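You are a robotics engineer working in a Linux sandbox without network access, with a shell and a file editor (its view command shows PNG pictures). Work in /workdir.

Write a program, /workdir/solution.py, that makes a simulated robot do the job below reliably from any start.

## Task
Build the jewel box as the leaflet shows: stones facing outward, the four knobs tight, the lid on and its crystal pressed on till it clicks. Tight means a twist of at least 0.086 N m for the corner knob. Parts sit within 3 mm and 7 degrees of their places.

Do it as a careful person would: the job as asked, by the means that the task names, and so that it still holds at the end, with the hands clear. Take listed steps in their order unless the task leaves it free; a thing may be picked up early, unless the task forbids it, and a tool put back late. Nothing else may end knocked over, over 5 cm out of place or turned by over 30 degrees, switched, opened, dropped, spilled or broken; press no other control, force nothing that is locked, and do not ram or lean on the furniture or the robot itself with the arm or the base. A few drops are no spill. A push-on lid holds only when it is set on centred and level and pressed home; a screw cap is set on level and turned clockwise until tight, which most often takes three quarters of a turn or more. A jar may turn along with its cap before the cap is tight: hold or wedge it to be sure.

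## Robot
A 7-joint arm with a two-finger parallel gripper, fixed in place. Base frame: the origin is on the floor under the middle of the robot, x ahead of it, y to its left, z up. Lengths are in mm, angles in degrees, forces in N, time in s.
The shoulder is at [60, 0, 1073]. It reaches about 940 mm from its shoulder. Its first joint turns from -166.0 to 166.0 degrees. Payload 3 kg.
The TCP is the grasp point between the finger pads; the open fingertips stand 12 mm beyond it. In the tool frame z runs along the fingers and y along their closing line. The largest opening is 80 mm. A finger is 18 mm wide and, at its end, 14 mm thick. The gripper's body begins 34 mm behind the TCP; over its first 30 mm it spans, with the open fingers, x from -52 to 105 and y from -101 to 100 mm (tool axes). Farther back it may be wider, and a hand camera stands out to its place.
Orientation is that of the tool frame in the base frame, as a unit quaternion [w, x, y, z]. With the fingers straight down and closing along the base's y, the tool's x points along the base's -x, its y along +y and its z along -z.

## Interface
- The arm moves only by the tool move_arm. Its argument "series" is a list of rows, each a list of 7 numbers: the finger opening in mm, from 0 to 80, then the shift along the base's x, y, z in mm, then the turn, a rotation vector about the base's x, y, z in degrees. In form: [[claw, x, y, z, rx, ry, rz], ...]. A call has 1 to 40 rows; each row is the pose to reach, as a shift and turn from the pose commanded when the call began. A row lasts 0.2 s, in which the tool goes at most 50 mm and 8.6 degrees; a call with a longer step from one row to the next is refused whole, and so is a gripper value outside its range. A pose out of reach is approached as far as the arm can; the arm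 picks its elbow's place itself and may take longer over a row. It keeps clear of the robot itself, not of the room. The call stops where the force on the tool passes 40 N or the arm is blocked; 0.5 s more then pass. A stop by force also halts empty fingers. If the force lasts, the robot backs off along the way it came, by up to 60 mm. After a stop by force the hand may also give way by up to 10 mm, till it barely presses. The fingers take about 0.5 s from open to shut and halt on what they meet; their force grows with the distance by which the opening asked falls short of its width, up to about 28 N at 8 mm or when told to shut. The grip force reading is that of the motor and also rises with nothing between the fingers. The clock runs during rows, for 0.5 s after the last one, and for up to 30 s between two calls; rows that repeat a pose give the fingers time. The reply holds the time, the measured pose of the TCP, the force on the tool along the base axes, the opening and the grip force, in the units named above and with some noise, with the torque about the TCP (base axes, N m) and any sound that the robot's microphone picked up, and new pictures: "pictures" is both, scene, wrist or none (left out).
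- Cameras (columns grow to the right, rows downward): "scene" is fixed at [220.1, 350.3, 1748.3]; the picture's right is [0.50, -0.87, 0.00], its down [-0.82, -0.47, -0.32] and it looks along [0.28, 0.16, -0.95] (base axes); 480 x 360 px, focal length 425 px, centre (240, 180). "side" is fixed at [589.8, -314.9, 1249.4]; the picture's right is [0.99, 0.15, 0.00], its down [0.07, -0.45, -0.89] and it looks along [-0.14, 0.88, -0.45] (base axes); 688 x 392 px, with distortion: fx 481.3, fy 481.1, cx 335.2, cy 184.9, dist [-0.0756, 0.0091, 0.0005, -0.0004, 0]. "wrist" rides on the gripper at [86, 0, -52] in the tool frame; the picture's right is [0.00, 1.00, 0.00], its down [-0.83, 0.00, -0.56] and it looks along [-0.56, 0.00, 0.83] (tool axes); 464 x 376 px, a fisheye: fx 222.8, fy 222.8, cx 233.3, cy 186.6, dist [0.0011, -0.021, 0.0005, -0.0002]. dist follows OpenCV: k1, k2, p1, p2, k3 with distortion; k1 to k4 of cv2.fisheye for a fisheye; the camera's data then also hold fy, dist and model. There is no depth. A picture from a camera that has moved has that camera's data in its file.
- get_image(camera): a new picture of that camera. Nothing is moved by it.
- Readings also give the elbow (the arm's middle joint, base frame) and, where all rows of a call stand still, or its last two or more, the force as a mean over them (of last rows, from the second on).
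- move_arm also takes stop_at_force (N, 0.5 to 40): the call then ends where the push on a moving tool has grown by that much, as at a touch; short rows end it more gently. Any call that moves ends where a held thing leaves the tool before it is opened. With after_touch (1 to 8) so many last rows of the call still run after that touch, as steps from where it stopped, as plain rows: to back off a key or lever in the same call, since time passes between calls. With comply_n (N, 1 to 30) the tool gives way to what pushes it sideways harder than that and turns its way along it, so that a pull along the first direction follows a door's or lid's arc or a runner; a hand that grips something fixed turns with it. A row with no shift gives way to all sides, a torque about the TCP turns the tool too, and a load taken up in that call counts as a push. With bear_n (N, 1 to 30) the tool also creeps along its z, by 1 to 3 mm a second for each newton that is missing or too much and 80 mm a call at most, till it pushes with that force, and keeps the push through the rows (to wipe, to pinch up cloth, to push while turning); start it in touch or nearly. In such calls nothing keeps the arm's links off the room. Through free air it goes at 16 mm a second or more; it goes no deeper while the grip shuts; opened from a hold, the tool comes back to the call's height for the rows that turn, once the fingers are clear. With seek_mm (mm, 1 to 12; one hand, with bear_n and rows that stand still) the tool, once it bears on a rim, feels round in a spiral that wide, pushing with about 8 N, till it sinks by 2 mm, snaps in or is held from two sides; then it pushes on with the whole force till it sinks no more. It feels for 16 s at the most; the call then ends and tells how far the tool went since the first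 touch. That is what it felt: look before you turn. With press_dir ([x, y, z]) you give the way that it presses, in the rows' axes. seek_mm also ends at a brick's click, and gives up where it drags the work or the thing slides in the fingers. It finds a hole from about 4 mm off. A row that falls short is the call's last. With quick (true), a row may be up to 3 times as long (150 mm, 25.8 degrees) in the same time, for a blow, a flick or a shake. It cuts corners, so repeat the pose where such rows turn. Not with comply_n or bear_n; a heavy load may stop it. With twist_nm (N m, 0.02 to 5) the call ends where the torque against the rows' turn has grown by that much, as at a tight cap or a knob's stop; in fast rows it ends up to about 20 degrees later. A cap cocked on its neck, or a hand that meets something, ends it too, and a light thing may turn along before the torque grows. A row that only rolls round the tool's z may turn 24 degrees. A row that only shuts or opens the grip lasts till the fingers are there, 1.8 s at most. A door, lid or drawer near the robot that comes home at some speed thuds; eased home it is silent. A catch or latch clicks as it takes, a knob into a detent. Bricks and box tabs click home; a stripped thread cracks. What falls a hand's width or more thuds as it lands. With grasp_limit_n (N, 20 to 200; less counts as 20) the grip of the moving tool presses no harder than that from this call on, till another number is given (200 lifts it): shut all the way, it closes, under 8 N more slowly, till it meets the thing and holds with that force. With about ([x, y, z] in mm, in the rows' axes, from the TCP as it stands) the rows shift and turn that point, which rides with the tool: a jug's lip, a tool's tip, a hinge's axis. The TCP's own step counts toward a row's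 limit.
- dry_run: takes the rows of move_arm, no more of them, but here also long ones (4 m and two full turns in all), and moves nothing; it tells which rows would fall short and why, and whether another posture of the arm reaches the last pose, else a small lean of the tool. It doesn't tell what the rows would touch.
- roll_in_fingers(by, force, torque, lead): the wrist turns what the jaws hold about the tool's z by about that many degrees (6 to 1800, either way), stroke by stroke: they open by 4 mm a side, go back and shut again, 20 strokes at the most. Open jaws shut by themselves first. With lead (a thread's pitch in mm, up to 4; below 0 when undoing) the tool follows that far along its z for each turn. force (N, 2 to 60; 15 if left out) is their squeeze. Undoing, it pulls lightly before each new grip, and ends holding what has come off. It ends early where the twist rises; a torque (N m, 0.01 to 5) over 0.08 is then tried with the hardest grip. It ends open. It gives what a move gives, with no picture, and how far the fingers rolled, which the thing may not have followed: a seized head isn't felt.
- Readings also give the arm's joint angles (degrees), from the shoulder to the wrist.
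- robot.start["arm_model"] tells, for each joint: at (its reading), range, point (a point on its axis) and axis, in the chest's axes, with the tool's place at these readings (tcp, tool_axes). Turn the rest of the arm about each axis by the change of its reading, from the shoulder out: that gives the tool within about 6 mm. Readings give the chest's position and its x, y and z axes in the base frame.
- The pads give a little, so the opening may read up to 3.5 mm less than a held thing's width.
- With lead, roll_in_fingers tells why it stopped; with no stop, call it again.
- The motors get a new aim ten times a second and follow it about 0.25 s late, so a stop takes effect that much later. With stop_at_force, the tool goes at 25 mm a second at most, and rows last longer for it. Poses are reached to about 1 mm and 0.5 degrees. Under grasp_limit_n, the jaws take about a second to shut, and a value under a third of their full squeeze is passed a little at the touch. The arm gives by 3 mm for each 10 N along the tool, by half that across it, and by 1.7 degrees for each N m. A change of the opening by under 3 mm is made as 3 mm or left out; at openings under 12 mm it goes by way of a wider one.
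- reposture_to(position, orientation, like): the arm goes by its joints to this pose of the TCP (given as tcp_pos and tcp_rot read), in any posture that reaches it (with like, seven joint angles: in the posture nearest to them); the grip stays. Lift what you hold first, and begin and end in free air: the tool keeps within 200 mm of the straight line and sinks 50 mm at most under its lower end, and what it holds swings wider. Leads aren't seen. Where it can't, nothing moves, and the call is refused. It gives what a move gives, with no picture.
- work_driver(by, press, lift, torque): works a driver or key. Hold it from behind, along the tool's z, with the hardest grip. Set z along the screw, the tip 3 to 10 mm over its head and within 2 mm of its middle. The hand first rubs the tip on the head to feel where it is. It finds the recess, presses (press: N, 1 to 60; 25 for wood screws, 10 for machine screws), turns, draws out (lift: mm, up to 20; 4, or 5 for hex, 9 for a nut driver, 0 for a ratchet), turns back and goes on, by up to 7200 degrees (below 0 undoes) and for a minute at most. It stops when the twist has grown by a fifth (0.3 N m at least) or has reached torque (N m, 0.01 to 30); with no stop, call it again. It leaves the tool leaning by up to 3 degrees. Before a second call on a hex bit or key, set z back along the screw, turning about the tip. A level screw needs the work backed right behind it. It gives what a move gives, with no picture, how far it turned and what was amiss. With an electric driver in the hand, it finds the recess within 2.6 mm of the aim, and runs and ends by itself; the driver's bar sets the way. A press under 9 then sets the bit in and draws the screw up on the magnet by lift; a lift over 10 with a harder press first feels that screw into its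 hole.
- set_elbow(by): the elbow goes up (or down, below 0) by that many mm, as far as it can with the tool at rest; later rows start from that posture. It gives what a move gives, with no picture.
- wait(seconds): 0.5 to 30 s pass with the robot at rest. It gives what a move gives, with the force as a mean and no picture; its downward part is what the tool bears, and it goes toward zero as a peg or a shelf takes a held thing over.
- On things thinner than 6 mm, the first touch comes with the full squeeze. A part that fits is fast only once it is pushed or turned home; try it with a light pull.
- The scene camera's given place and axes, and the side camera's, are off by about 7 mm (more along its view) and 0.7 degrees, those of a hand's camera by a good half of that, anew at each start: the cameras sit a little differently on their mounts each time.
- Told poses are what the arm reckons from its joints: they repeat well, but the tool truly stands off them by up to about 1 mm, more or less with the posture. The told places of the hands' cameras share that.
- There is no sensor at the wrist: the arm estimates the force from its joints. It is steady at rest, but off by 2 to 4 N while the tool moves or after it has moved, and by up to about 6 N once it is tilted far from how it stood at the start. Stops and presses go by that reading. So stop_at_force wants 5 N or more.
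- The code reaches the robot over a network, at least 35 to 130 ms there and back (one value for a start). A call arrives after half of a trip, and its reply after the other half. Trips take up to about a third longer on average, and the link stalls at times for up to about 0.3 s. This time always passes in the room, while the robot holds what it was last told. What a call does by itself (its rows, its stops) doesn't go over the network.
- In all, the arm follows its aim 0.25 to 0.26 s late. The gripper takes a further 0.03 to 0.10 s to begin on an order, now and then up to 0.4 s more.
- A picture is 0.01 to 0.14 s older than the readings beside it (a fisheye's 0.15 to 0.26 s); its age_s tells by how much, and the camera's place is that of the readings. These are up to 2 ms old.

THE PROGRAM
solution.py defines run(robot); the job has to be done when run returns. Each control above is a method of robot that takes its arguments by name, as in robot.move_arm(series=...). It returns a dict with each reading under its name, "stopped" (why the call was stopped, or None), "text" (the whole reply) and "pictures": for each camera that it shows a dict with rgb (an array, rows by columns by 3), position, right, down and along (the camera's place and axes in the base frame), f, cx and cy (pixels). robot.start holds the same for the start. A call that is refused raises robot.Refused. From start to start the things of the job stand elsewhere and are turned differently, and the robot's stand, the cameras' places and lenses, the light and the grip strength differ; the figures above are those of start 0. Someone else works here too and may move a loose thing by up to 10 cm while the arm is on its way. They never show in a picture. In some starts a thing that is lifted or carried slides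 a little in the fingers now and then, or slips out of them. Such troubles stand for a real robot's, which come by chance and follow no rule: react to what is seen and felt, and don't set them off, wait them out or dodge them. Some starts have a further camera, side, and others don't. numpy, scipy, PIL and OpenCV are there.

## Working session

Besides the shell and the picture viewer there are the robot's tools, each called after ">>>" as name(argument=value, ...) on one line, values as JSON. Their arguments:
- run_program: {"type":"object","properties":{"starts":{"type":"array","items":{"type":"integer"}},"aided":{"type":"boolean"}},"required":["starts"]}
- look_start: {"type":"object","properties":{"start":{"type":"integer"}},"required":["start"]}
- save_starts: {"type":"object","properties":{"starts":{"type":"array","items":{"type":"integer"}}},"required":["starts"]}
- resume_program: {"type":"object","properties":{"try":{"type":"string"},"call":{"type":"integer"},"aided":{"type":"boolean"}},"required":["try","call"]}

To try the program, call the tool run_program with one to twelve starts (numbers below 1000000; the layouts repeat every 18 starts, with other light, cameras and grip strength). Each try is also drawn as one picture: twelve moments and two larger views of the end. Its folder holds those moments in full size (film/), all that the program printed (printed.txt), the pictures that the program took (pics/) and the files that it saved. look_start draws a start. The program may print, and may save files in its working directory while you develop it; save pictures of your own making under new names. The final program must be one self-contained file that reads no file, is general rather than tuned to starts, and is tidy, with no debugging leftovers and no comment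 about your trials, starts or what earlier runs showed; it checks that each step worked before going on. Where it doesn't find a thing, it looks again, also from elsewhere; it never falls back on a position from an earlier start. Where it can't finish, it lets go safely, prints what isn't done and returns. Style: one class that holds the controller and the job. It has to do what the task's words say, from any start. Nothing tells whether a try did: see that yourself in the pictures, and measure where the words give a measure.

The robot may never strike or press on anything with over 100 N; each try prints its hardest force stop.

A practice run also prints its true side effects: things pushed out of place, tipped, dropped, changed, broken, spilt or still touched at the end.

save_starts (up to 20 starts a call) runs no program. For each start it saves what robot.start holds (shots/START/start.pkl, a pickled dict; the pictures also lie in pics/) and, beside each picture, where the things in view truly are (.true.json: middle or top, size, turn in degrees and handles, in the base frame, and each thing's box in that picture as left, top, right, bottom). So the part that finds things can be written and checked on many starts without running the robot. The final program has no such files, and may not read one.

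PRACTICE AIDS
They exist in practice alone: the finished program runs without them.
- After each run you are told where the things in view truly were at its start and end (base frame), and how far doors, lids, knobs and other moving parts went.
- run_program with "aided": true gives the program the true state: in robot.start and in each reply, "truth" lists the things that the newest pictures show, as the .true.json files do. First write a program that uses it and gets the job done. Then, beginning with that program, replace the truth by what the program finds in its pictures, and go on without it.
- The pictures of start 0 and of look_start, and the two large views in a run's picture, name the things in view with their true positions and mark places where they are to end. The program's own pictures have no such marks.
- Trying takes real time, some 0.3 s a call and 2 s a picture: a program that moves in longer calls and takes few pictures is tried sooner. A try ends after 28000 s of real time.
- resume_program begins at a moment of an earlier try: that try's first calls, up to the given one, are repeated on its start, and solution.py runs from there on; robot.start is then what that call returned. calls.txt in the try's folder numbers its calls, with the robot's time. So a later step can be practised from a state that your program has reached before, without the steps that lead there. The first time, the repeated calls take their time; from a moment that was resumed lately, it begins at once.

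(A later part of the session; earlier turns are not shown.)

```bash
cd /workdir && sed -n 420,815p src/f_builder.py
```

```text
        """Poses, with costs, in which the part can be set down when it is turned like that over the origin."""
        if part.kind in PLATES and turned[2, 2] > 0.9:
            racks = [T for T in racks_for(part.kind, self.mat) if all(distance(T, p.pose) > 30 for p in self.parts)]
            yield from ((T @ turn(Z, yaw - bearing(turned[:3, 0])) @ turned, 0) for T in racks for yaw in (0, 180))
            return
        axes, outline = bounds(part, turned)
        for (rank, spot), yaw in itertools.product(enumerate(spots), range(0, 360, 30)):
            if clearance(world, raised(flat(*spot, yaw) @ axes, 6), outline, 8) > 6.5:
                yield flat(*spot, yaw) @ turned, rank / 5

    def shifts(self, part, options, bound):
        """Ways to take the part and set it down again that cost less than bound(): the cost and both tool poses."""
        source, goal = make_world(self.mat, self.others()), make_world(self.mat, self.others(part))
        spots, tried = self.free_spots(part), []
        for T, swing, cost in sorted(options, key=lambda option: option[2]):
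            if cost >= bound() or tried.count(swing == 0) > 10 or (turned := swung(part, T, swing)) is None:
                continue
            if (cost := cost + self.effort(source, T, gape(part, T))) < bound():
                tried.append(swing == 0)
                for place, more in self.free_places(part, turned, spots, goal):
                    U = place @ inverse(part.pose) @ T
                    if cost + more >= bound():
                        break
                    if (total := cost + more + self.effort(goal, U, span(part, T) + 9)) < bound():
                        yield total, T, U

    def stranded(self, part, T):
        """Whether the part, left lying at the pose, could not be swung up from there."""
        before, part.pose = part.pose, T
        way = next(self.shifts(part, [option for option in regrasps(part, self.mat) if option[1]], lambda: 22), None)
        part.pose = before
        return way is None

    def plan_regrasp(self, part):
        """The tool's poses for taking the part and for setting it down, better turned or better placed; or None."""
        best, checked = (np.inf, None), {}
        for cost, T, U in self.shifts(part, regrasps(part, self.mat), lambda: best[0]):
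            after = U @ inverse(T) @ part.pose
            if after[2, 2] < 0.5 and (part.kind not in GEMS or abs(after[2, 2] - part.pose[2, 2]) < 0.05):
                key = after.round(1).tobytes()
                if key not in checked and len(checked) < 150:
                    checked[key] = self.stranded(part, after)
                cost += 15 * checked.get(key, True)
            best = min(best, (cost, (T, U)), key=lambda plan: plan[0])
        self.note("regrasp", best[0], tilt(part), best[1] and [angle_between(T[:3, 2], -Z) for T in best[1]], len(checked))
        return best[1]

    def pick(self, part, T):
        """Takes the part with the tool at the pose, and lifts it clear of its neighbours."""
        self.width = span(part, T)
        self.hover(T, max(top_of(part) + 30 - T[2, 3], 30), gape(part, T), pictures="wrist")
        scene = make_scene([self.view()], self.others(part))
        check = scored(part.kind, part.pose, scene, (2, 2, 0.01, 0.01, 0.01, 2), (4, 3, 2))
        self.note("pre", check.score, exposure(part, scene), difference(check.pose, part.pose)[[0, 1, 5]])
        confirmed = self.missed is not None and distance(self.missed, part.pose) < 3
        if not confirmed and exposure(part, scene) > 0.6 and (check.score < 0.2 or distance(check.pose, part.pose) > 3):
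            self.missed = part.pose
            raise Setback(f"the {part.kind} is no longer where it was seen")
        if self.feel(T, 10):
            if distance(self.tool, T) > 5:
                self.failed.append(T)
                raise Setback(f"the fingers met something on the way to the {part.kind}")
            self.rise(0.5)
        self.set_fingers(0)
        self.note("shut", self.reply["opening"], self.width, self.tool[2, 3] - T[2, 3])
        if self.reply["opening"] < EMPTY or abs(self.reply["opening"] - self.width) > 3.5:
            self.failed.append(T)
            raise Setback(f"the fingers did not close properly on the {part.kind}")
        along = (inverse(self.tool) @ T)[:3, 3] * [part.kind in ("post", "frame", *PLATES), 0, 1]
        self.held, self.grip, self.taken_from = part, shift(*along) @ inverse(T) @ part.pose, T
        self.lift()

    def lift(self):
        self.go(glide(self.aim, raised(self.aim, 20), step=7) + glide(raised(self.aim, 20), raised(self.aim, 70), step=20))

    def measure_slide(self, least=1, most=21):
        """Corrects the grip by how far the held part has slid down between the pads, as the last picture shows it."""
        part, view = self.held, self.view()
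        view.hand = view.hand[:1]
        scene = make_scene([view], self.others())
        drops = np.r_[0, np.arange(least, most + 0.5)]
        scores = np.array([scored(part.kind, raised(part.pose, -drop), scene).score for drop in drops])
        self.note("grip", drops[scores.argmax()], scores[0], scores.max())
        if part.kind not in PLATES and scores.max() > scores[0] + 0.04:
            part.pose = raised(part.pose, -drops[scores.argmax()])
            self.grip = inverse(self.tool) @ part.pose

    def let_go(self):
        part, self.held = self.held, None
        self.set_fingers(self.width + 9)
        self.rise(max(top_of(part) + 35 - self.aim[2, 3], 35))

    def set_down(self, T):
        """Sets the held part down with the tool at the pose, or higher where it touches sooner."""
        self.hover(T, 70 if T is self.taken_from else 45)
        if self.held.kind in PLATES and tilt(self.held) < 20:
            self.insert(T @ self.grip)
        else:
            self.feel(raised(T, -1), 6)
        self.let_go()

    def takable(self, part, *left_out):
        world = make_world(self.mat, self.others(*left_out))
        return any(self.effort(world, T, gape(part, T)) < np.inf for T, _, _ in regrasps(part, self.mat))

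    def plan_drag(self, part):
        """The tool's pose with a shut fingertip on the part, and the shift that brings the part into the open; or None."""
        world, (axes, outline) = make_world(self.mat, self.others(part)), bounds(part, part.pose)
        holds = [T for T, swing, _ in regrasps(part, self.mat) if not swing]
        holds, steps = holds[::len(holds) // 40 | 1], []
        for way in range(0, 360, 30):
            for length in range(10, 91, 10):
                step = turn(Z, way) @ shift(x=length) @ turn(Z, -way)
                if (clearance(world, raised(step @ axes, 1.5), outline) < 0
                        or ground(self.mat, apply(step, middle(part))) != ground(self.mat, middle(part))):
                    break
                if length % 30 == 0 and (ways := sum(self.effort(world, step @ T, gape(part, T) + 6) < np.inf for T in holds)):
                    steps.append((length / 30 - min(ways, 8), step))
        touches = [(T, cost + self.effort(world, T, 0)) for T, cost in fingertip_poses(part)]
        touches = [(T, cost) for T, cost in touches if cost < np.inf]
        plans = [(cost + more + max(self.effort(world, U, 0) for U in glide(T, step @ T, count=3)), T, step)
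                 for more, step in steps for T, cost in touches]
        cost, *plan = min(plans, key=lambda plan: plan[0], default=[np.inf])
        self.note("drag", cost, len(steps), len(touches))
        return plan if cost < np.inf else None

    def drag(self, part, T, step):
        """Sets the shut fingers on the part, at the pose, and draws it along by the step."""
        self.hover(T, 35, 0)
        self.feel(raised(T, -4), 6)
        self.move(glide(self.aim, step @ self.aim, step=4), bear_n=7, press_dir=[0, 0, -1])
        part.pose = step @ part.pose
        self.rise(45)

    def regrasp(self, part):
        """Sets the part down upright, or nearer to that, or where it is easier to take.

        Where it can't be taken, the neighbour in the way is moved, or the part is drawn into the open.
        """
        near = [p for p in self.loose if p.kind in ("post", "lid", *GEMS) and 0 < distance(p.pose, part.pose) < 150]
        for thing in [part] if self.takable(part) else [p for p in near if self.takable(part, p)]:
            if (thing is part or self.remeasure(thing, self.look_round(thing))) and (plan := self.plan_regrasp(thing)):
                self.pick(thing, plan[0])
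                return self.set_down(plan[1])
        part.snags += 1
        self.doubt_leaflet(part)
        if part.snags == 2:
            self.take_stock(1)
        elif (part.kind not in PLATES or tilt(part) > 45) and (plan := self.plan_drag(part)):
            return self.drag(part, *plan)
        raise Setback(f"there is no way to take the {part.kind}")

    def doubt_leaflet(self, part):
        """The leaflet's place is known to a few mm only: assumes it farther from a part that it seems to block."""
        ways = apply(self.leaflet.pose, self.leaflet.shape.cloud) - middle(part)
        nearest = ways[np.linalg.norm(ways, axis=1).argmin()]
        if np.linalg.norm(nearest) < 50:
            self.leaflet.pose = shift(*3 * unit(nearest * [1, 1, 0])) @ self.leaflet.pose

    def shut_in(self, part):
        """Whether the box will have grown too close round a loose part by the time that its turn comes."""
        last = max(k for k, (kind, _) in enumerate(STEPS) if kind == part.kind)
        box = [make_thing(kind, self.base.pose @ seat) for kind, seat in STEPS[:last]]
        world = make_world(self.mat, [self.leaflet, self.base, *box])
        return all(room(world, T, gape(part, T), 3) < 3 for T, _, _ in regrasps(part, self.mat))

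    def make_room(self):
        """Moves parts into the open that could no longer be taken once the box has grown."""
        for part in self.loose:
            if part.kind in ("post", "lid", *GEMS) and distance(part.pose, self.base.pose) < 180 and self.shut_in(part):
                self.note("shut in", part.kind)
                if self.remeasure(part, self.look_round(part)) and self.shut_in(part) and self.plan_regrasp(part):
                    self.regrasp(part)

    def free_hand(self):
        """Brings the hand into free air, and puts what it holds back where it came from."""
        self.aim = self.tool
        if not self.held and self.opening == 0:
            self.set_fingers(self.reply["opening"] + 10)
        self.rise(np.clip(self.mat.pose[2, 3] + 190 - self.aim[2, 3], 5, 70))
        if self.held:
            self.set_down(self.taken_from)

    # ------------------------------------------------------------ mounting

    def carry_to(self, seat):
        """Brings the held part over its seat, with the grip and the base measured afresh."""
        height = max(map(top_of, [self.base, *self.mounted])) + 28 - (self.base.pose @ seat)[2, 3]
        for _ in range(2):
            self.travel(raised(self.base.pose @ seat, height) @ inverse(self.grip), pictures="wrist")
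            self.measure_slide()
            if self.check_base([self.view()], 0.3):
                return self.go([raised(self.base.pose @ seat, height) @ inverse(self.grip)])
            self.find_base()
        raise Setback("the base does not stay in its place")

    def lower(self, target):
        """Lowers the held part until it bears on something. Returns how far it is then over its target."""
        self.feel(raised(self.aim, target[2, 3] - 8 - self.held.pose[2, 3]), slow=17)
        gap = self.held.pose[2, 3] - target[2, 3]
        if gap > ENTERED.get(self.held.kind, 5) and self.held.kind not in PLATES:
            self.move([self.aim], pictures="wrist")
            self.measure_slide(6, min(gap + 1, 21))
        self.note("lower", self.held.pose[2, 3] - target[2, 3], difference(self.held.pose, target)[[0, 1, 5]], self.reply["wrist_force"])
        return self.held.pose[2, 3] - target[2, 3]

    def insert(self, target):
        """Lowers the held part into its place; where it stands on a rim, tries a little to each side and feels round."""
        part, gap = self.held, self.lower(target)
        for x, y in ASIDES:
            if not landed(part, gap):
                self.jolted = True
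                self.rise(3)
                self.go([raised(target @ shift(x, y), gap + 3) @ inverse(self.grip)])
                gap = self.lower(target)
        if not landed(part, gap):
            self.go([raised(target, gap + 1) @ inverse(self.grip)])
            self.move([self.aim] * 3, bear_n=9, seek_mm=3, press_dir=[0, 0, -1])
            self.note("seek", self.reply["stopped"])
            gap = self.lower(target)
        down = landed(part, gap) or part.kind in PLATES and gap < SLID[1]
        if not down or gap < -4 or distance(raised(target, gap), part.pose) > 5.5:
            part.snags += 1
            raise Setback(f"the {part.kind} does not go into its place")

    def probe(self, part, T):
        """How far over its seat a part stands, felt on its top with the shut fingers of a tool placed like T."""
        touch = raised(T, top_of(part) + 1 - lowest_point(T, 0))
        self.travel(raised(touch, 32), 0)
        self.feel(raised(touch, -5))
        height = self.tool[2, 3] - touch[2, 3]
        self.rise(40)
        self.note("probe", height)
        return height

    def roll(self, knob, degrees, torque):
        """Turns the knob between the fingers. Returns whether it got as stiff as the torque.

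        The hand wanders a little from stroke to stroke, and takes the box along.
        """
        before, self.opening, self.jolted = self.tool, WIDTHS["knob"] + 10, True
        self.take_reply(self.robot.roll_in_fingers(by=degrees, torque=torque, lead=np.sign(degrees) * PITCH), resync=True)
        self.place_base(shift(*difference(self.tool, before)[:2]) @ self.base.pose)
        knob.turned += self.reply.get("fingers rolled", 0)
        stop = self.reply["stopped"] or ""
        self.note("roll", self.reply.get("fingers rolled"), stop, self.tool[:3, 3], self.heard[-30:])
        if "nothing" in stop:
            self.rise(40)
            self.verify(knob)
            raise Setback("the fingers have lost the knob")
        return "torque" in stop

    def reach_round(self, knob):
        """Brings the open fingers round a knob on its rod, unless they are there."""
        height = 12 + np.clip(RIDE - PITCH * knob.turned / 360, 0, RIDE)
        grip = pinch(apply(knob.pose, (0, 0, height)), bearing(knob.pose[:3, 3] - self.arm.points[0]) + 45)
        if distance(self.aim, grip) > 8:
            self.hover(grip, 40, WIDTHS["knob"] + 12)
            if self.feel(grip) and distance(self.tool, grip) > 4:
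                self.jolted = True
                raise Setback("the fingers do not get round the knob")

    def tighten(self, knob):
        """Screws down a knob that sits on its rod until the twist shows it tight, twice over, and it is felt to be down."""
        for _ in range(5):
            self.reach_round(knob)
            if self.roll(knob, 1800, KNOB_TWIST) and self.roll(knob, 90, KNOB_TWIST):
                self.rise(40)
                if self.probe(knob, tool_pose(apply(knob.pose, (0, 0, 30)), heading_of(self.aim))) < PROBED:
                    knob.fast = True
                    return
                self.reach_round(knob)
                self.roll(knob, -400, 2 * KNOB_TWIST)
        self.rise(40)
        self.verify(knob)
        raise Setback("the knob does not get tight")

    def press(self, crystal):
        """Presses on the crystal's top with shut fingers, harder each time, until it clicks."""
        outward = bearing(crystal.pose[:3, 3] - self.arm.points[0])
        touch = tool_pose((*crystal.pose[:2, 3], top_of(crystal) + 12), outward + 45)
        self.travel(raised(touch, 30), 0)
        self.feel(raised(touch, -5), 6)
        for force in (20, 26, 32):
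            pressed = self.aim
            self.move(glide(pressed, raised(pressed, -14), step=0.7), stop_at_force=force)
            self.go(glide(self.aim, pressed, step=5))
            if "snap" in self.heard:
                break
        self.rise(50)

    def verify(self, part):
        """Checks that a part is in its seat: by sight, and a plate, whose faces mirror the box, by touch."""
        self.measure_base()
        for count in (2, 4):
            views = self.look_round(self.base, count)
            if not self.check_base(views, 0.4):
                self.find_base()
                views = self.look_round(self.base, count)
            if part.kind in PLATES:
                height = self.probe(part, part.pose @ part.grasp)
                seated, found = abs(height) < PROBED, raised(part.pose, max(height, 0))
            else:
                seen = scored(part.kind, part.pose, make_scene(views, self.others(part)), (2, 2, 4, 1, 1, 2), (4, 3, 2, 2))
                self.note("verify", seen.score, difference(seen.pose, part.pose))
                on_rim = part.kind == "lid" and seen.pose[2, 3] > part.pose[2, 3] + 1.7
                seated, found = seen.score > 0.3 and not on_rim, seen.pose
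            if seated:
                return
        part.pose, part.seat, part.snags = found, None, part.snags + 1
        raise Setback(f"the {part.kind} does not sit as it should")

    def bring(self, kind, seat):
        """Takes a part of the kind and puts it into the seat. Returns it."""
        for _ in range(6):
            part = self.fetch(kind)
            if part.turned and np.linalg.norm(middle(part) - apply(self.base.pose @ seat, part.shape.middle)) < 10:
                part.seat, part.pose = seat, self.base.pose @ seat  # a knob that is on its thread must not be lifted
                return part
            plan = self.plan_install(part, self.base.pose @ seat) if tilt(part) < 20 else None
            if plan:
                break
            self.regrasp(part)
        else:
            raise Setback(f"the {kind} does not come to stand")
        part.grasp, seat = plan[0], seat @ plan[1]
        self.pick(part, part.pose @ part.grasp)
        self.carry_to(seat)
        self.heard = ""
        self.insert(self.base.pose @ seat)
        if kind == "crystal":
            self.move([self.aim] * 8, bear_n=30)
            self.note("press", self.held.pose[2, 3] - (self.base.pose @ seat)[2, 3], self.heard)
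        if kind == "knob":
            self.held = None
        else:
            self.let_go()
        part.seat, part.pose, part.fast = seat, self.base.pose @ seat, kind not in GEMS
        if kind == "knob":
            part.turned = 0
            self.roll(part, 150, KNOB_TWIST)
        return part

    def part_in(self, kind, seat):
        return next((part for part in self.mounted if part.kind == kind and distance(part.seat, seat) < 1), None)

    def mount_part(self, kind, seat):
        """One step of the leaflet, taken up from wherever it has got to."""
        self.measure_base()
        part = self.part_in(kind, seat) or self.bring(kind, seat)
        if kind != "knob":
            self.verify(part)
        elif not part.fast:
            self.tighten(part)
        if kind == "crystal":
            if "snap" not in self.heard:
                self.press(part)
                self.verify(part)
            if "snap" not in self.heard:
                raise Setback("the crystal does not click")
            part.fast = True

    def persist(self, action, *arguments):
        """Tries the action until it goes through, with the hand freed after each setback."""
        for attempt in range(ATTEMPTS):
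            try:
                if attempt and self.mat:
                    self.free_hand()
                return action(*arguments)
            except (Setback, self.robot.Refused, np.linalg.LinAlgError) as setback:
                self.note("SETBACK", setback, self.reply["tcp_pos"], self.reply["joint angles"], self.reply["text"][-200:])
                print(f"Setback: {setback}.")
        raise Setback("too many setbacks")

    def build(self):
        try:
            self.persist(self.prepare)
            self.persist(self.make_room)
            for kind, seat in STEPS:
                self.persist(self.mount_part, kind, seat)
            self.persist(self.rise, 80)
            print("The jewel box is built.")
        except Setback:
            left = [kind for kind, seat in STEPS if not ((part := self.part_in(kind, seat)) and part.fast)]
            print("Not done: " + ", ".join(left) + ".")
            self.give_up()

    def give_up(self):
        """Lets go of what is held, as gently as it still can, and lifts the hand."""
        try:
            self.persist(self.free_hand)
        except Setback:
            with contextlib.suppress(Setback, self.robot.Refused):
                if self.held:
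                    self.feel(raised(self.aim, self.mat.pose[2, 3] - self.aim[2, 3]), 6)
                    self.let_go()
```

```bash
cd /workdir && cat src/a_geom.py src/d_arm.py dbg.py x5.py x6.py mk.sh lg.sh; cat ed.py
```

```text
"""Builds the jewel box: posts, panels, dividers, frame, knobs, lid and crystal, in the leaflet's order.

Lengths are in mm and angles in degrees. A pose is a 4 x 4 matrix. Every part has a shape whose origin is the
middle of its foot; parts are found by colour and then measured by fitting that shape to the wrist pictures.
"""
import contextlib
import functools
import itertools
from types import SimpleNamespace as Record

import cv2
import numpy as np
from scipy import ndimage
from scipy.spatial import ConvexHull, cKDTree
from scipy.spatial.transform import Rotation

X, Y, Z = np.eye(3)


# ---------------------------------------------------------------- poses

def unit(v):
    v = np.asarray(v, float)
    return v / np.maximum(np.linalg.norm(v, axis=-1, keepdims=True), 1e-9)


def pose(position=(0, 0, 0), axes=None):
    T = np.eye(4)
    T[:3, 3] = position
    if axes is not None:
        T[:3, :3] = axes
    return T


def shift(x=0.0, y=0.0, z=0.0):
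    return pose((x, y, z))


def raised(T, by):
    return shift(z=by) @ T


def turn(axis, degrees):
    return pose(axes=Rotation.from_rotvec(np.asarray(axis, float) * degrees, degrees=True).as_matrix())


def inverse(T):
    return pose(-T[:3, :3].T @ T[:3, 3], T[:3, :3].T)


def apply(T, points):
    return np.asarray(points, float) @ T[:3, :3].T + T[:3, 3]


def rotvec(T):
    return Rotation.from_matrix(T[:3, :3]).as_rotvec(degrees=True)


def nudged(T, step):
    """The pose shifted by step[:3] and turned about its own origin by step[3:], both in the outer axes."""
    return pose(T[:3, 3] + step[:3], turn(step[3:], 1)[:3, :3] @ T[:3, :3])


def difference(T, U):
    """The step for which nudged(U, step) is T."""
    return np.r_[T[:3, 3] - U[:3, 3], rotvec(T @ inverse(U))]


def distance(T, U):
    return float(np.linalg.norm(T[:3, 3] - U[:3, 3]))


def angle_between(a, b):
    return float(np.degrees(np.arccos(np.clip(unit(a) @ unit(b), -1, 1))))


def bearing(v):
    return float(np.degrees(np.arctan2(v[1], v[0])))


def wrap(degrees, period=360):
    return (degrees + period / 2) % period - period / 2


def flat(x, y, z, yaw):
    return shift(x, y, z) @ turn(Z, yaw)


def aligned(T, axis, direction):
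    """The pose after the least turn about its origin that lays its own axis along the direction."""
    now = T[:3, :3] @ axis
    pivot = np.cross(now, direction)
    if np.linalg.norm(pivot) < 1e-6:
        pivot = np.cross(now, [0.3, 0.5, 0.8])
    return nudged(T, np.r_[0, 0, 0, unit(pivot) * angle_between(now, direction)])


def tool_pose(position, heading, pitch=0.0):
    """Fingers down and the camera looking toward the heading; a positive pitch lifts the camera."""
    return shift(*position) @ turn(Z, heading) @ turn(Y, pitch + 180)


# ---------------------------------------------------------------- kinematics

def reported_pose(reply):
    return pose(reply["tcp_pos"], Rotation.from_quat(np.roll(reply["tcp_rot"], -1)).as_matrix())


def make_arm(start):
    model = start["arm_model"]
    chest = pose(start["chest position"], np.array(start["chest axes"]).T)
    axes = unit(np.array(model["axis"]) @ chest[:3, :3].T)
    cross = np.array([np.cross(np.eye(3), a) for a in axes])
    return Record(at=np.array(model["at"]), limits=np.array(model["range"]), axes=axes, cross=cross,
                  points=apply(chest, model["point"]), tool=reported_pose(start))


def forward(arm, joints):
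    """The tool's pose, and each joint's point and axis."""
    angles = np.radians(joints - arm.at)[:, None, None]
    turns = np.eye(3) + np.sin(angles) * arm.cross + (1 - np.cos(angles)) * (arm.cross @ arm.cross)
    R, t, points, axes = np.eye(3), np.zeros(3), [], []
    for spin, point, axis in zip(turns, arm.points, arm.axes):
        points.append(R @ point + t)
        axes.append(R @ axis)
        R = R @ spin
        t = points[-1] - R @ point
    return pose(t, R) @ arm.tool, np.array(points), np.array(axes)


def heading_of(T):
    return bearing(-aligned(T, Z, -Z)[:3, 0])


def joints_for(arm, T, caution=1.0):
    """Joint angles that reach the pose with the elbow up and some room to every limit, or None."""
    azimuth = bearing(T[:3, 3] - 150 * T[:3, 2] - arm.points[0])
    joints = np.array([azimuth, 10, 0, 115, 0, 55, wrap(azimuth - heading_of(T))])
    for trial in range(30):
        now, points, axes = forward(arm, joints)
        error = difference(T, now) * [1, 1, 1, 4, 4, 4]
        if np.linalg.norm(error) < 0.5:
            break
        moving = [0, 1, 3, 4, 5, 6] if trial < 15 else list(range(7))  # round a straight wrist, the elbow has to give
        slopes = np.hstack([np.radians(np.cross(axes, now[:3, 3] - points)), 4 * axes])[moving]
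        step = np.linalg.solve(slopes @ slopes.T + 0.02 * np.eye(len(moving)), slopes @ error)
        joints[moving] += step * min(1, 25 / np.abs(step).max())
    else:
        return None
    joints[6] = arm.limits[6].mean() + wrap(joints[6] - arm.limits[6].mean())
    low, high = arm.limits.T + caution * np.array([[8, 8, 8, 32, 35, 15, 15], [-8, -8, -8, -5, -35, -8, -15]])
    return joints if ((low < joints) & (joints < high)).all() else None


def strain(joints):
    """A cost for postures near the joints' ends or near a straight wrist; about 1 is still harmless."""
    beyond = [(55 - joints[3]) / 10, (joints[3] - 160) / 4, (abs(joints[4]) - 60) / 25, (15 - joints[5]) / 10,
              (5 - joints[5]) / 4, (abs(joints[6] + 45) - 90) / 30]
    return float(np.maximum(beyond, 0).sum())


def winding(joints):
    """Roughly the tool's heading, with the whole turns that the joints have made."""
    return joints[0] + np.cos(np.radians(joints[1])) * joints[2] - np.cos(np.radians(joints[5])) * joints[4] - joints[6]


def glide(start, end, roll=None, step=45.0, count=None):
    """Poses from start to end, each at most a row apart; roll picks the way round about the fingers' axis."""
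    leans = [rotvec(T @ inverse(aligned(T, Z, -Z))) for T in (start, end)]
    first = heading_of(start)
    swing = wrap(heading_of(end) - first)
    if roll is not None:
        swing += 360 * round((roll - swing) / 360)
    angle = abs(swing) + np.linalg.norm(leans[1] - leans[0])
    count = count or int(max(1, np.ceil(distance(start, end) / step), np.ceil(angle / 8.3)))
    return [nudged(tool_pose((1 - t) * start[:3, 3] + t * end[:3, 3], first + t * swing),
                   np.r_[0, 0, 0, (1 - t) * leans[0] + t * leans[1]]) for t in np.arange(1, count + 1) / count]


def make_world(mat, things):
    """Points all over the things, to keep the hand clear of."""
    return Record(mat=mat, cloud=np.vstack([apply(t.pose, t.shape.cloud) for t in (mat, *things)]).astype(np.float32))


def hand_corners(tool, boxes):
    return apply(tool, np.where(lattice((0, 1), (0, 1), (0, 1))[:, None], boxes[:, 1], boxes[:, 0]).reshape(-1, 3))


def clearance(world, tool, boxes, enough=30.0):
    """The least gap between the boxes, given in the tool's axes, and the world."""
    points = hand_corners(tool, boxes)
    near = ((world.cloud > points.min(0) - enough) & (world.cloud < points.max(0) + enough)).all(1)
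    local = apply(inverse(tool), world.cloud[near]).T.astype(np.float32)
    gap = min(enough, (points[:, 2] - ground(world.mat, points)).min() + 2)
    for low, high in boxes.astype(np.float32)[..., None]:
        gap = min(gap, np.maximum(low - local, local - high).max(0).min(initial=enough))
    return float(gap)


def room(world, tool, opening, least=0.0):
    """The hand's least gap to the world at a pose and on the way down to it."""
    gap = np.inf
    for rise in (0, 8, 20, 40, 70):
        gap = min(gap, clearance(world, raised(tool, rise), hand_boxes(opening), 8))
        if gap < least:
            break
    return gap


import pickle, time, traceback
np.set_printoptions(precision=1, suppress=True, linewidth=200)
KIND={'marble base':'base','corner post':'post','top frame':'frame','jewel box lid':'lid','corner knob':'knob'}
class Debug(Builder):
    quiet=False
    def __init__(self, robot):
        super().__init__(robot); self.log=[]; self.tag='start'; self.truth=robot.start.get('truth') or []; self.t0=time.time(); self.states=[]; self.fresh=True
    def take_reply(self, reply, resync=False):
        if reply.get('truth'): self.truth=reply['truth']
        if reply.get('heard') or (reply['stopped'] and 'as was asked' not in reply['stopped'] and 'twist' not in reply['stopped']) or 'out of reach' in reply['text'] and not self.quiet:
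            self.reply=reply; self.note('!!',reply['stopped'],reply.get('heard'),reply['tcp_pos'],reply['wrist_force'],reply['joint angles'],[l for l in reply['text'].split('\n') if 'reach' in l])
        super().take_reply(reply, resync)
    def view(self):
        v=super().view(); l=self.reply
        self.log.append(dict(name=self.tag,time=l['time'],pic=dict(l['pictures']['wrist']),p=l['tcp_pos'],q=l['tcp_rot'],j=l['joint angles'],opening=l['opening'],truth=l.get('truth'),mount=self.mount,gains=self.gains,
            mat=self.mat.pose.copy(),things=[(t.kind,t.pose.copy(),t is self.held) for t in [self.leaflet,*self.parts]],seats=[None]+[t.seat for t in self.parts]))
        return v
    def vs(self,t):
        c=[u for u in self.truth if KIND.get(u['name'],u['name'])==t.kind and np.linalg.norm(middle(t)-u['centre'])<40]
        if not c: return 'at %s tilt %.0f'%(middle(t),tilt(t))
        u=min(c,key=lambda u:np.linalg.norm(middle(t)-u['centre']))
        return '%s yaw %.1f tilt %.0f/%d'%(middle(t)-u['centre'],wrap(bearing(t.pose[:3,0])-u['yaw'],180 if t.kind in('base','frame','lid') else 360),tilt(t),u['tilt'])
    def remeasure(self,part,views):
        old=part.pose; ok=super().remeasure(part,views)
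        self.note('seen',part.kind,ok,getattr(part,'score',0),'moved %.0f'%np.linalg.norm(middle(part)-apply(old,part.shape.middle)),self.vs(part))
        return ok
    def take_stock(self,n):
        self.note('STOCK',n); super().take_stock(n); self.note('stock',[p.kind for p in self.parts if p.seat is None])
    def find_base(self):
        self.note('FINDBASE'); super().find_base()
    def prepare(self):
        if not self.fresh: return
        super().prepare()
        self.note('mount',difference(self.mount,np.eye(4)),'base',self.vs(self.base),'parts',len(self.parts),'t',round(time.time()-self.t0))
    def mount_part(self,kind,seat):
        k=[i for i,(a,b) in enumerate(STEPS) if b is seat][0]
        p=self.part_in(kind,seat)
        if not self.fresh and p and p.fast and k<self.first: return
        self.tag='%s:%d'%(kind,k); self.note('==',self.tag,'t',round(time.time()-self.t0)); self.states.append(dict(self.state(),step=k))
        super().mount_part(kind,seat)
    def note(self,*words):
        f=lambda w: '%.2f'%w if isinstance(w,(float,np.floating)) else str(np.array(w) if isinstance(w,list) else w).replace('\n',' | ')
        extra=' TRUE '+self.vs(self.held) if self.held and words[0] in ('grip','lower') and self.truth else ''
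        print('%4.0f'%self.reply['time'],*map(f,words),extra,file=OUT,flush=True)
    def state(self):
        return dict(time=self.reply['time'],arm=self.arm,aim=self.aim,opening=self.opening,mount=self.mount,gains=self.gains,mat=self.mat.pose.copy(),leaflet=self.leaflet.pose,
            parts=[(p.kind,p.pose.copy(),p.seat,p.fast) for p in self.parts])
    def restore(self,s):
        for k in ('arm','aim','opening','mount','gains'): setattr(self,k,s[k])
        self.mat=make_thing('mat',s['mat']); self.leaflet=make_thing('leaflet',s['leaflet']); self.parts=[]
        for k,T,seat,*fast in s['parts']: p=make_thing(k,T); p.seat=seat; p.fast=fast[0] if fast else seat is not None; self.parts.append(p)
        self.base=self.mat.base=self.parts[0]; self.fresh=False; self.first=s['step']
    def resume(self):
        if self.robot.start['time']>0:
            S=pickle.load(open('/workdir/resume.pkl','rb'))
            if isinstance(S,dict): S=[dict(s,step=k) for k,s in S.items()]
            self.restore(min(S,key=lambda s:abs(s['time']-self.robot.start['time'])))
    def finish(self):
        pickle.dump(self.states,open('states.pkl','wb')); pickle.dump(self.log,open('log.pkl','wb'))
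        print('time',self.reply['time'],round(time.time()-self.t0))
OUT=open('out.txt','w')
Debug.make_room=lambda self: Builder.make_room(self) if self.fresh else None
def run(robot):
    b=Debug(robot)
    try: b.resume(); b.build()
    except Exception: traceback.print_exc(file=OUT); print('CRASH')
    b.finish()

class Quick(Debug):
    def tighten(self, knob):
        knob.fast=True; self.rise(50); knob.seat=raised(knob.seat,0.9); knob.pose=raised(knob.pose,5)
def run(robot):
    b=Quick(robot)
    try: b.resume(); b.build()
    except Exception: traceback.print_exc(file=OUT); print('CRASH')
    b.finish()
#!/bin/sh
cat /workdir/src/*.py /workdir/dbg.py /workdir/$1 > /workdir/solution.py && python -m py_compile /workdir/solution.py
#!/bin/sh
# lg.sh run from to
grep -v 'elbow ' runs/$1/out.txt | grep -v "elbow'" | sed 's/\] [^]]*| elbow.*/]/' | awk -v a=$2 -v b=$3 '$1>=a && $1<=b' | cut -c1-${4:-135}
class F:
    def __init__(s,p): s.p='/workdir/src/'+p; s.s=open(s.p).read()
    def sub(s,a,b):
        assert s.s.count(a)==1,(s.s.count(a),a); s.s=s.s.replace(a,b); s.w()
    def span(s,a,b,new):
        i=s.s.index(a); j=s.s.index(b,i) if b else len(s.s); s.s=s.s[:i]+new+s.s[j:]; s.w()
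    def w(s): open(s.p,'w').write(s.s)
```

```bash
cd /workdir && ls runs/ | tail -15; ls runs/027_start7206 runs/027_start7209; cat runs/027_start7206/printed.txt; cat runs/027_start7209/printed.txt; cat runs/027_start7200/printed.txt; cat runs/027_start7207/printed.txt; df -h /workdir | tail -1; nproc; free -g
```

```text
024_start5412
024_start5415
024_start5417
025_start5406
026_start5406
027_start7200
027_start7205
027_start7206
027_start7207
027_start7208
027_start7209
027_start7210
027_start7213
027_start7214
027_start7216
runs/027_start7206:
calls.txt
film
film.png
pics
printed.txt
solution.py

runs/027_start7209:
calls.txt
film
film.png
pics
printed.txt
solution.py
Setback: the post slipped out of the fingers.
Setback: the post slipped out of the fingers.
Setback: the post slipped out of the fingers.
Setback: the post slipped out of the fingers.
The jewel box is built.
Setback: the post slipped out of the fingers.
Setback: the short divider does not go into its place.
Setback: the short divider does not go into its place.
Setback: the short divider does not go into its place.
Setback: the short divider does not sit as it should.
Setback: the short divider does not sit as it should.
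Setback: the short divider does not sit as it should.
Not done: short divider, frame, knob, knob, knob, knob, lid, crystal.
Setback: there is no way to take the short panel.
Setback: the short panel slipped out of the fingers.
Setback: the fingers did not close properly on the short panel.
Setback: the fingers did not close properly on the short panel.
Setback: there is no way to take the short panel.
Setback: the short panel slipped out of the fingers.
Setback: there is no way to take the short panel.
Setback: there is no way to take the short panel.
Setback: there is no way to take the short panel.
Setback: there is no way to take the short panel.
Not done: short panel, long divider, short divider, frame, knob, knob, knob, knob, lid, crystal.
Setback: there is no way to take the short panel.
Setback: the short panel slipped out of the fingers.
Setback: the fingers did not close properly on the short panel.
Setback: the fingers did not close properly on the short panel.
Setback: there is no way to take the short panel.
Setback: the fingers did not close properly on the short panel.
Setback: the fingers did not close properly on the short panel.
Not done: short panel, long divider, short divider, frame, knob, knob, knob, knob, lid, crystal.
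/dev/vda        252G  8.8G   73G  11% /
2
               total        used        free      shared  buff/cache   available
Mem:               3           0           3           0           0           3
Swap:              0           0           0
```

```bash
cd /workdir && head -30 runs/027_start7209/calls.txt | cut -c1-220; wc -l runs/027_start7209/calls.txt; ls runs/027_start7209/pics | wc -l; ls runs/027_start7209/pics | head; cat mont.py; cat t43.py
```

```text
1 5.6 s move_arm
2 9.0 s move_arm
3 10.3 s reposture_to
4 12.6 s move_arm
5 14.8 s move_arm
6 16.4 s reposture_to
7 19.9 s move_arm
8 23.8 s move_arm
9 30.4 s reposture_to
10 33.0 s move_arm
11 36.3 s move_arm
12 39.6 s move_arm
13 42.9 s move_arm
14 44.5 s move_arm
15 46.7 s reposture_to
16 51.4 s move_arm
17 53.2 s move_arm
18 55.7 s move_arm
19 76.5 s move_arm
20 78.3 s reposture_to
21 81.2 s move_arm
22 85.3 s move_arm
23 90.0 s move_arm
24 92.8 s move_arm
25 95.0 s reposture_to
26 99.7 s move_arm
27 100.5 s move_arm
28 103.6 s move_arm
29 104.8 s move_arm
30 107.0 s move_arm
557 runs/027_start7209/calls.txt
276
000_scene.json
000_scene.png
000_side.json
000_side.png
000_wrist.json
000_wrist.png
001_wrist.json
001_wrist.png
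003_wrist.json
003_wrist.png
import sys,cv2,numpy as np
out=sys.argv[1]; cols=int(sys.argv[2]); sc=float(sys.argv[3]); ims=[]
for f in sys.argv[4:]:
    crop=None
    if '@' in f: f,c=f.split('@'); crop=list(map(int,c.split(',')))
    im=cv2.imread(f)
    if crop: im=im[crop[1]:crop[3],crop[0]:crop[2]]
    im=cv2.resize(im,None,fx=sc,fy=sc,interpolation=cv2.INTER_CUBIC if sc>=1 else cv2.INTER_AREA)
    cv2.putText(im,f.split('/')[-1][:-4],(3,12),0,.45,(0,255,255),1); ims.append(im)
h=max(i.shape[0] for i in ims); w=max(i.shape[1] for i in ims)
ims=[cv2.copyMakeBorder(i,0,h-i.shape[0],0,w-i.shape[1],0) for i in ims]
while len(ims)%cols: ims.append(np.zeros_like(ims[0]))
cv2.imwrite(out,np.vstack([np.hstack(ims[i:i+cols]) for i in range(0,len(ims),cols)]))
from t35 import *
def topview(b,marks=(),sc=1.0,label=''):
    im=np.full((int(560*sc),int(960*sc),3),40,np.uint8); back=inverse(b.mat.pose)
    px=lambda P:((apply(back,P)[...,:2]*[1,-1]+[450,330])*sc).astype(int)
    for r in (330,400,700,798):
        P=np.array([(60+r*np.cos(a),r*np.sin(a),748) for a in np.linspace(-1,3,200)]); cv2.polylines(im,[px(P).reshape(-1,1,2)],False,(90,90,0),1)
    for t,c in [(b.mat,(0,120,0)),(b.leaflet,(120,120,120))]+[(p,(0,200,255) if p.seat is None else (255,100,200)) for p in b.parts]:
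        for p in px(apply(t.pose,t.shape.cloud)):
            if 0<=p[0]<im.shape[1] and 0<=p[1]<im.shape[0]: im[p[1],p[0]]=c
    for P,c in marks: cv2.circle(im,tuple(map(int,px(np.array(P)))),4,c,1)
    cv2.putText(im,label,(3,15),0,.5,(255,255,255),1)
    return im
def load(run,k=-1):
    S=pickle.load(open(f'runs/{run}/states.pkl','rb')); n=int(run.split('start')[1])
    return make(S[k],n%18),S[k]
if __name__=='__main__':
    ims=[]
    for run in ('019_start1805','019_start1808','019_start1809','019_start1813'):
        b,s=load(run); kind,seat=STEPS[s['step']]
        print(run,s['time'],kind,[(middle(p).round(),round(tilt(p))) for p in b.loose if p.kind==kind])
        p=[p for p in b.loose if p.kind==kind][0]
        fp=b.free_places(p,flat(0,0,0,0) if kind!='post' else lying('post',0,10))
        ims.append(topview(b,[(middle(p),(0,0,255))]+[(T[:3,3],(255,255,255)) for T,_ in fp[::12]],label=run))
    grid(ims,2)
```

View /workdir/runs/027_start7209/film.png

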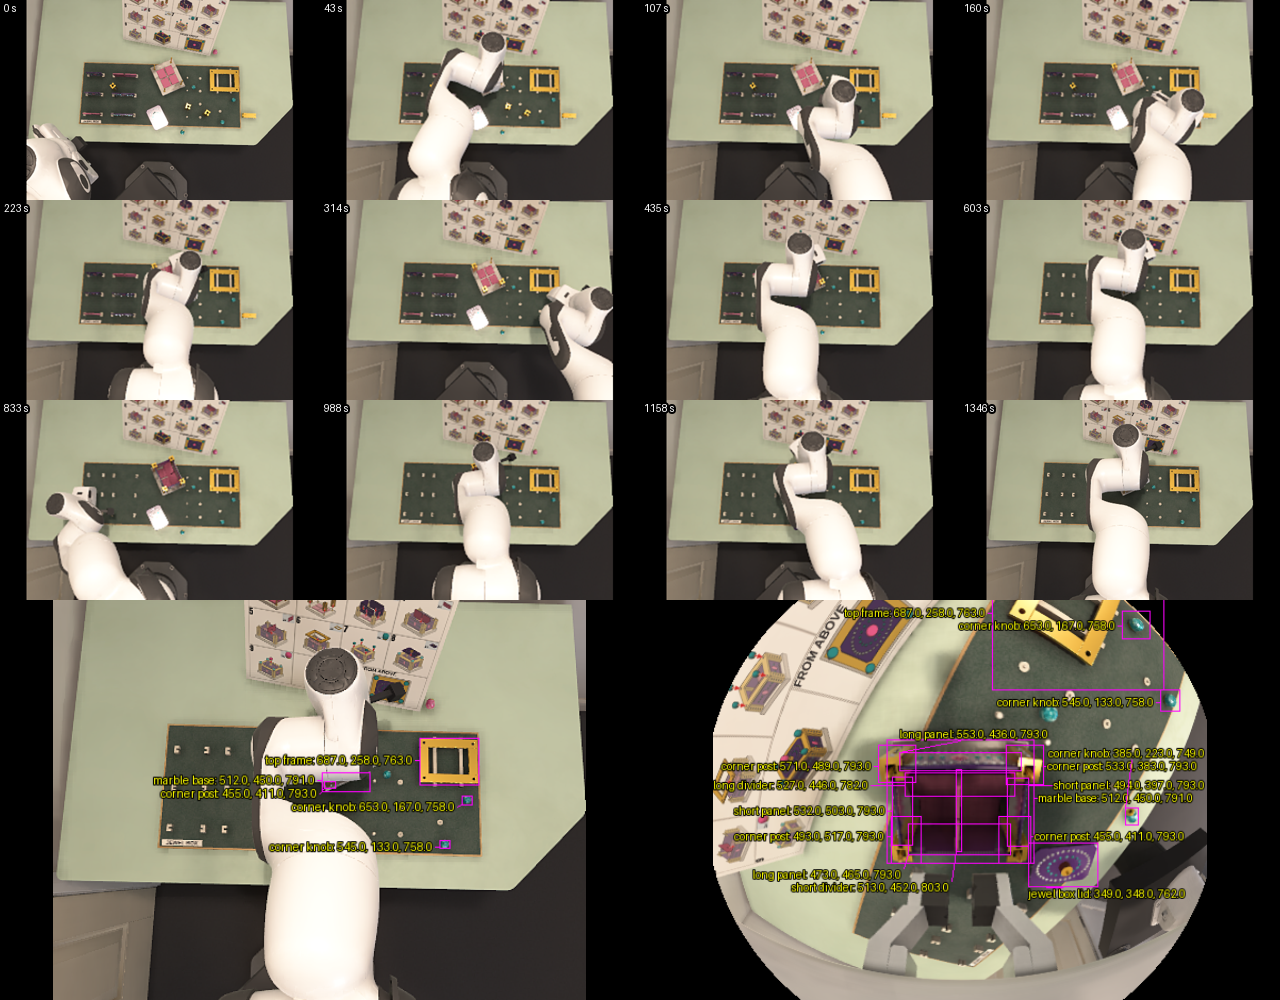

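```bash
cd /workdir && cat runs/027_start7209/pics/003_wrist.json | head -c 900; echo; awk '$2>=700 && $2<=1000' runs/027_start7209/calls.txt | awk '{printf "%s:%s%s ", $1,$2,($4=="move_arm"?"":$4)}'; echo; ls runs/027_start7209/pics | grep png | tr '\n' ' ' | sed 's/_wrist.png//g'
```

```text
{"position": [116.2, 455.0, 1046.2], "right": [-0.7091, 0.7052, -0.0003], "down": [0.6431, 0.6468, 0.4099], "along": [0.2893, 0.2904, -0.9122], "f": 222.8, "cx": 233.3, "cy": 186.6, "fy": 222.8, "dist": [0.0011, -0.021, 0.0005, -0.0002], "model": "fisheye", "age_s": 0.2}
262:712.7 263:713.9 264:715.9 265:720.1 266:722.5 267:723.8 268:725.0 269:726.2 270:727.5 271:728.7 272:729.9 273:731.1 274:732.4 275:733.6 276:734.8 277:736.0 278:737.4 279:738.6 280:739.8 281:741.0 282:742.2 283:743.4 284:744.6 285:745.8 286:747.0 287:748.2 288:749.4 289:750.6 290:751.8 291:753.0 292:770.2 293:771.3 294:773.4 295:774.8 296:777.7 297:778.9 298:780.2 299:781.3 300:782.5 301:783.8 302:785.0 303:786.2 304:787.5 305:788.8 306:790.0 307:791.2 308:792.5 309:793.7 310:794.9 311:796.1 312:797.3 313:798.5 314:799.7 315:800.9 316:802.1 317:803.4 318:804.6 319:805.9 320:807.1 321:808.4 322:825.6 323:826.7 324:828.7 325:830.2 326:833.1 327:834.4 328:835.6 329:836.8 330:838.0 331:839.2 332:840.4 333:841.6 334:842.9 335:844.1 336:845.4 337:846.6 338:847.7 339:849.0 340:850.2 341:851.3 342:852.5 343:853.8 344:855.0 345:856.2 346:857.5 347:858.7 348:860.0 349:861.2 350:862.4 351:863.6 352:881.0 353:882.1 354:883.1 355:884.7 356:888.4 357:891.7 358:896.4 359:897.8 360:901.1 361:904.0 362:905.8reposture_to 363:909.8 364:913.9 365:918.0 366:923.6 367:924.5 368:927.3 369:928.5 370:930.8 371:933.6 372:935.1 373:939.4 374:940.7 375:941.9 376:943.1 377:944.3 378:945.5 379:946.8 380:948.1 381:949.3 382:950.6 383:951.8 384:953.0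 385:954.3 386:955.5 387:956.7 388:958.0 389:959.2 390:960.5 391:961.7 392:962.9 393:964.2 394:965.5 395:966.7 396:968.0 397:969.2 398:970.5 399:987.7 400:988.9 401:990.1 402:991.7 403:993.3 404:996.6 
000_scene.png 000_side.png 000 001 003 005 007 009 011 014 015 017 018 024 025 029 030 033 038 043 053 056 057 059 061 065 072 080 082 083 085 086 090 095 102 104 108 109 112 113 120 121 122 125 135 136 137 139 143 150 152 155 157 159 160 165 171 174 178 179 182 183 187 194 196 201 202 204 205 211 217 220 225 226 227 228 233 239 241 247 248 249 250 254 261 263 267 268 271 273 277 405 406 408 409 412 413 414 416 421 454 455 457 458 461 463 469 470 472 473 484 485 487 491 525 526 527 529 530 533 537 538 539 541 547 548 549 553 586 587 588 591 594 596 602 603 604 606 
```

```bash
cd /workdir && P=runs/027_start7209/pics; python mont.py v/a.png 4 0.75 $P/233_wrist.png $P/239_wrist.png $P/241_wrist.png $P/247_wrist.png $P/248_wrist.png $P/249_wrist.png $P/250_wrist.png $P/254_wrist.png $P/261_wrist.png $P/263_wrist.png $P/267_wrist.png $P/268_wrist.png $P/271_wrist.png $P/273_wrist.png $P/277_wrist.png $P/405_wrist.png; awk '$2>=600 && $2<=725' runs/027_start7209/calls.txt | awk '{printf "%s:%s%s ", $1,$2,($4=="move_arm"?"":$4)}'
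```

```text
213:603.3 214:604.7 215:609.4 216:611.1 217:612.2 218:614.0 219:616.2 220:620.9 221:621.8 222:626.3 223:629.4 224:631.0 225:633.9 226:638.0 227:642.7 228:645.5 229:651.2 230:652.1 231:655.0 232:656.2 233:658.4 234:661.2 235:662.7 236:664.9 237:666.1 238:667.4 239:668.6 240:669.9 241:671.1 242:672.4 243:673.6 244:674.8 245:676.1 246:677.3 247:678.5 248:679.8 249:681.0 250:682.3 251:683.3 252:684.6 253:685.8 254:687.0 255:688.2 256:689.5 257:690.6 258:691.9 259:693.1 260:694.5 261:695.7 262:712.7 263:713.9 264:715.9 265:720.1 266:722.5 267:723.8 268:725.0 
```

View /workdir/v/a.png

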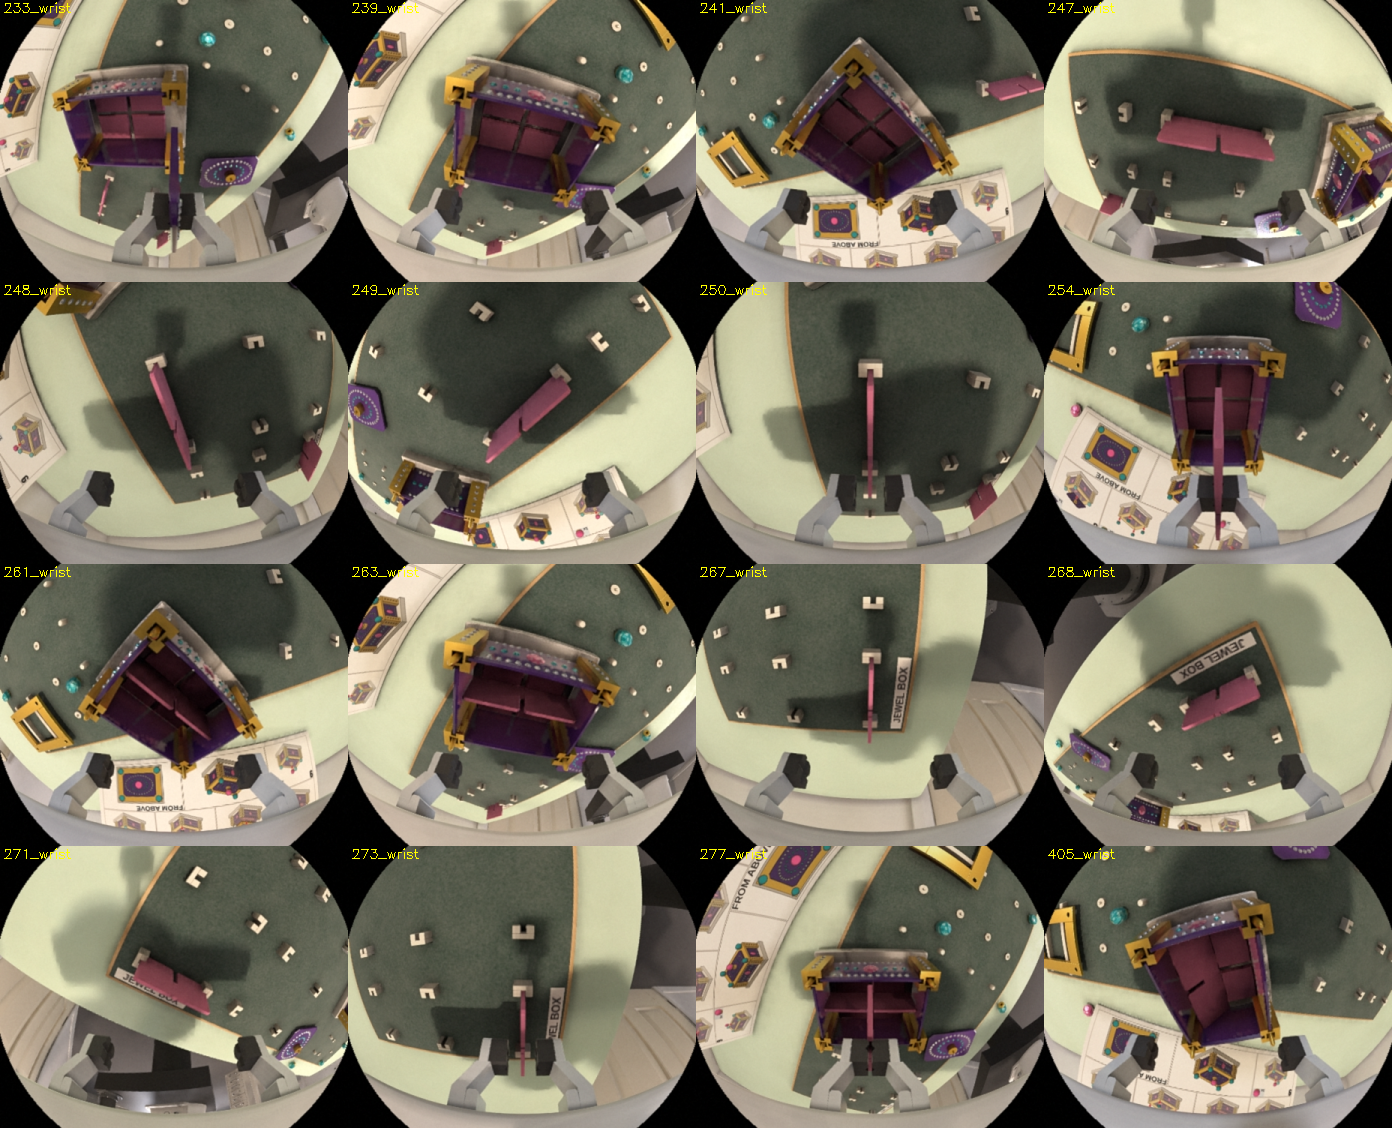

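```bash
cd /workdir && P=runs/027_start7209/pics; python mont.py v/a.png 3 2 $P/254_wrist.png@120,60,350,290 $P/261_wrist.png@110,40,340,270 $P/263_wrist.png@120,60,360,290 $P/277_wrist.png@120,100,350,330 $P/405_wrist.png@100,50,330,280 $P/406_wrist.png@100,50,330,280
```

```text
(no output)
```

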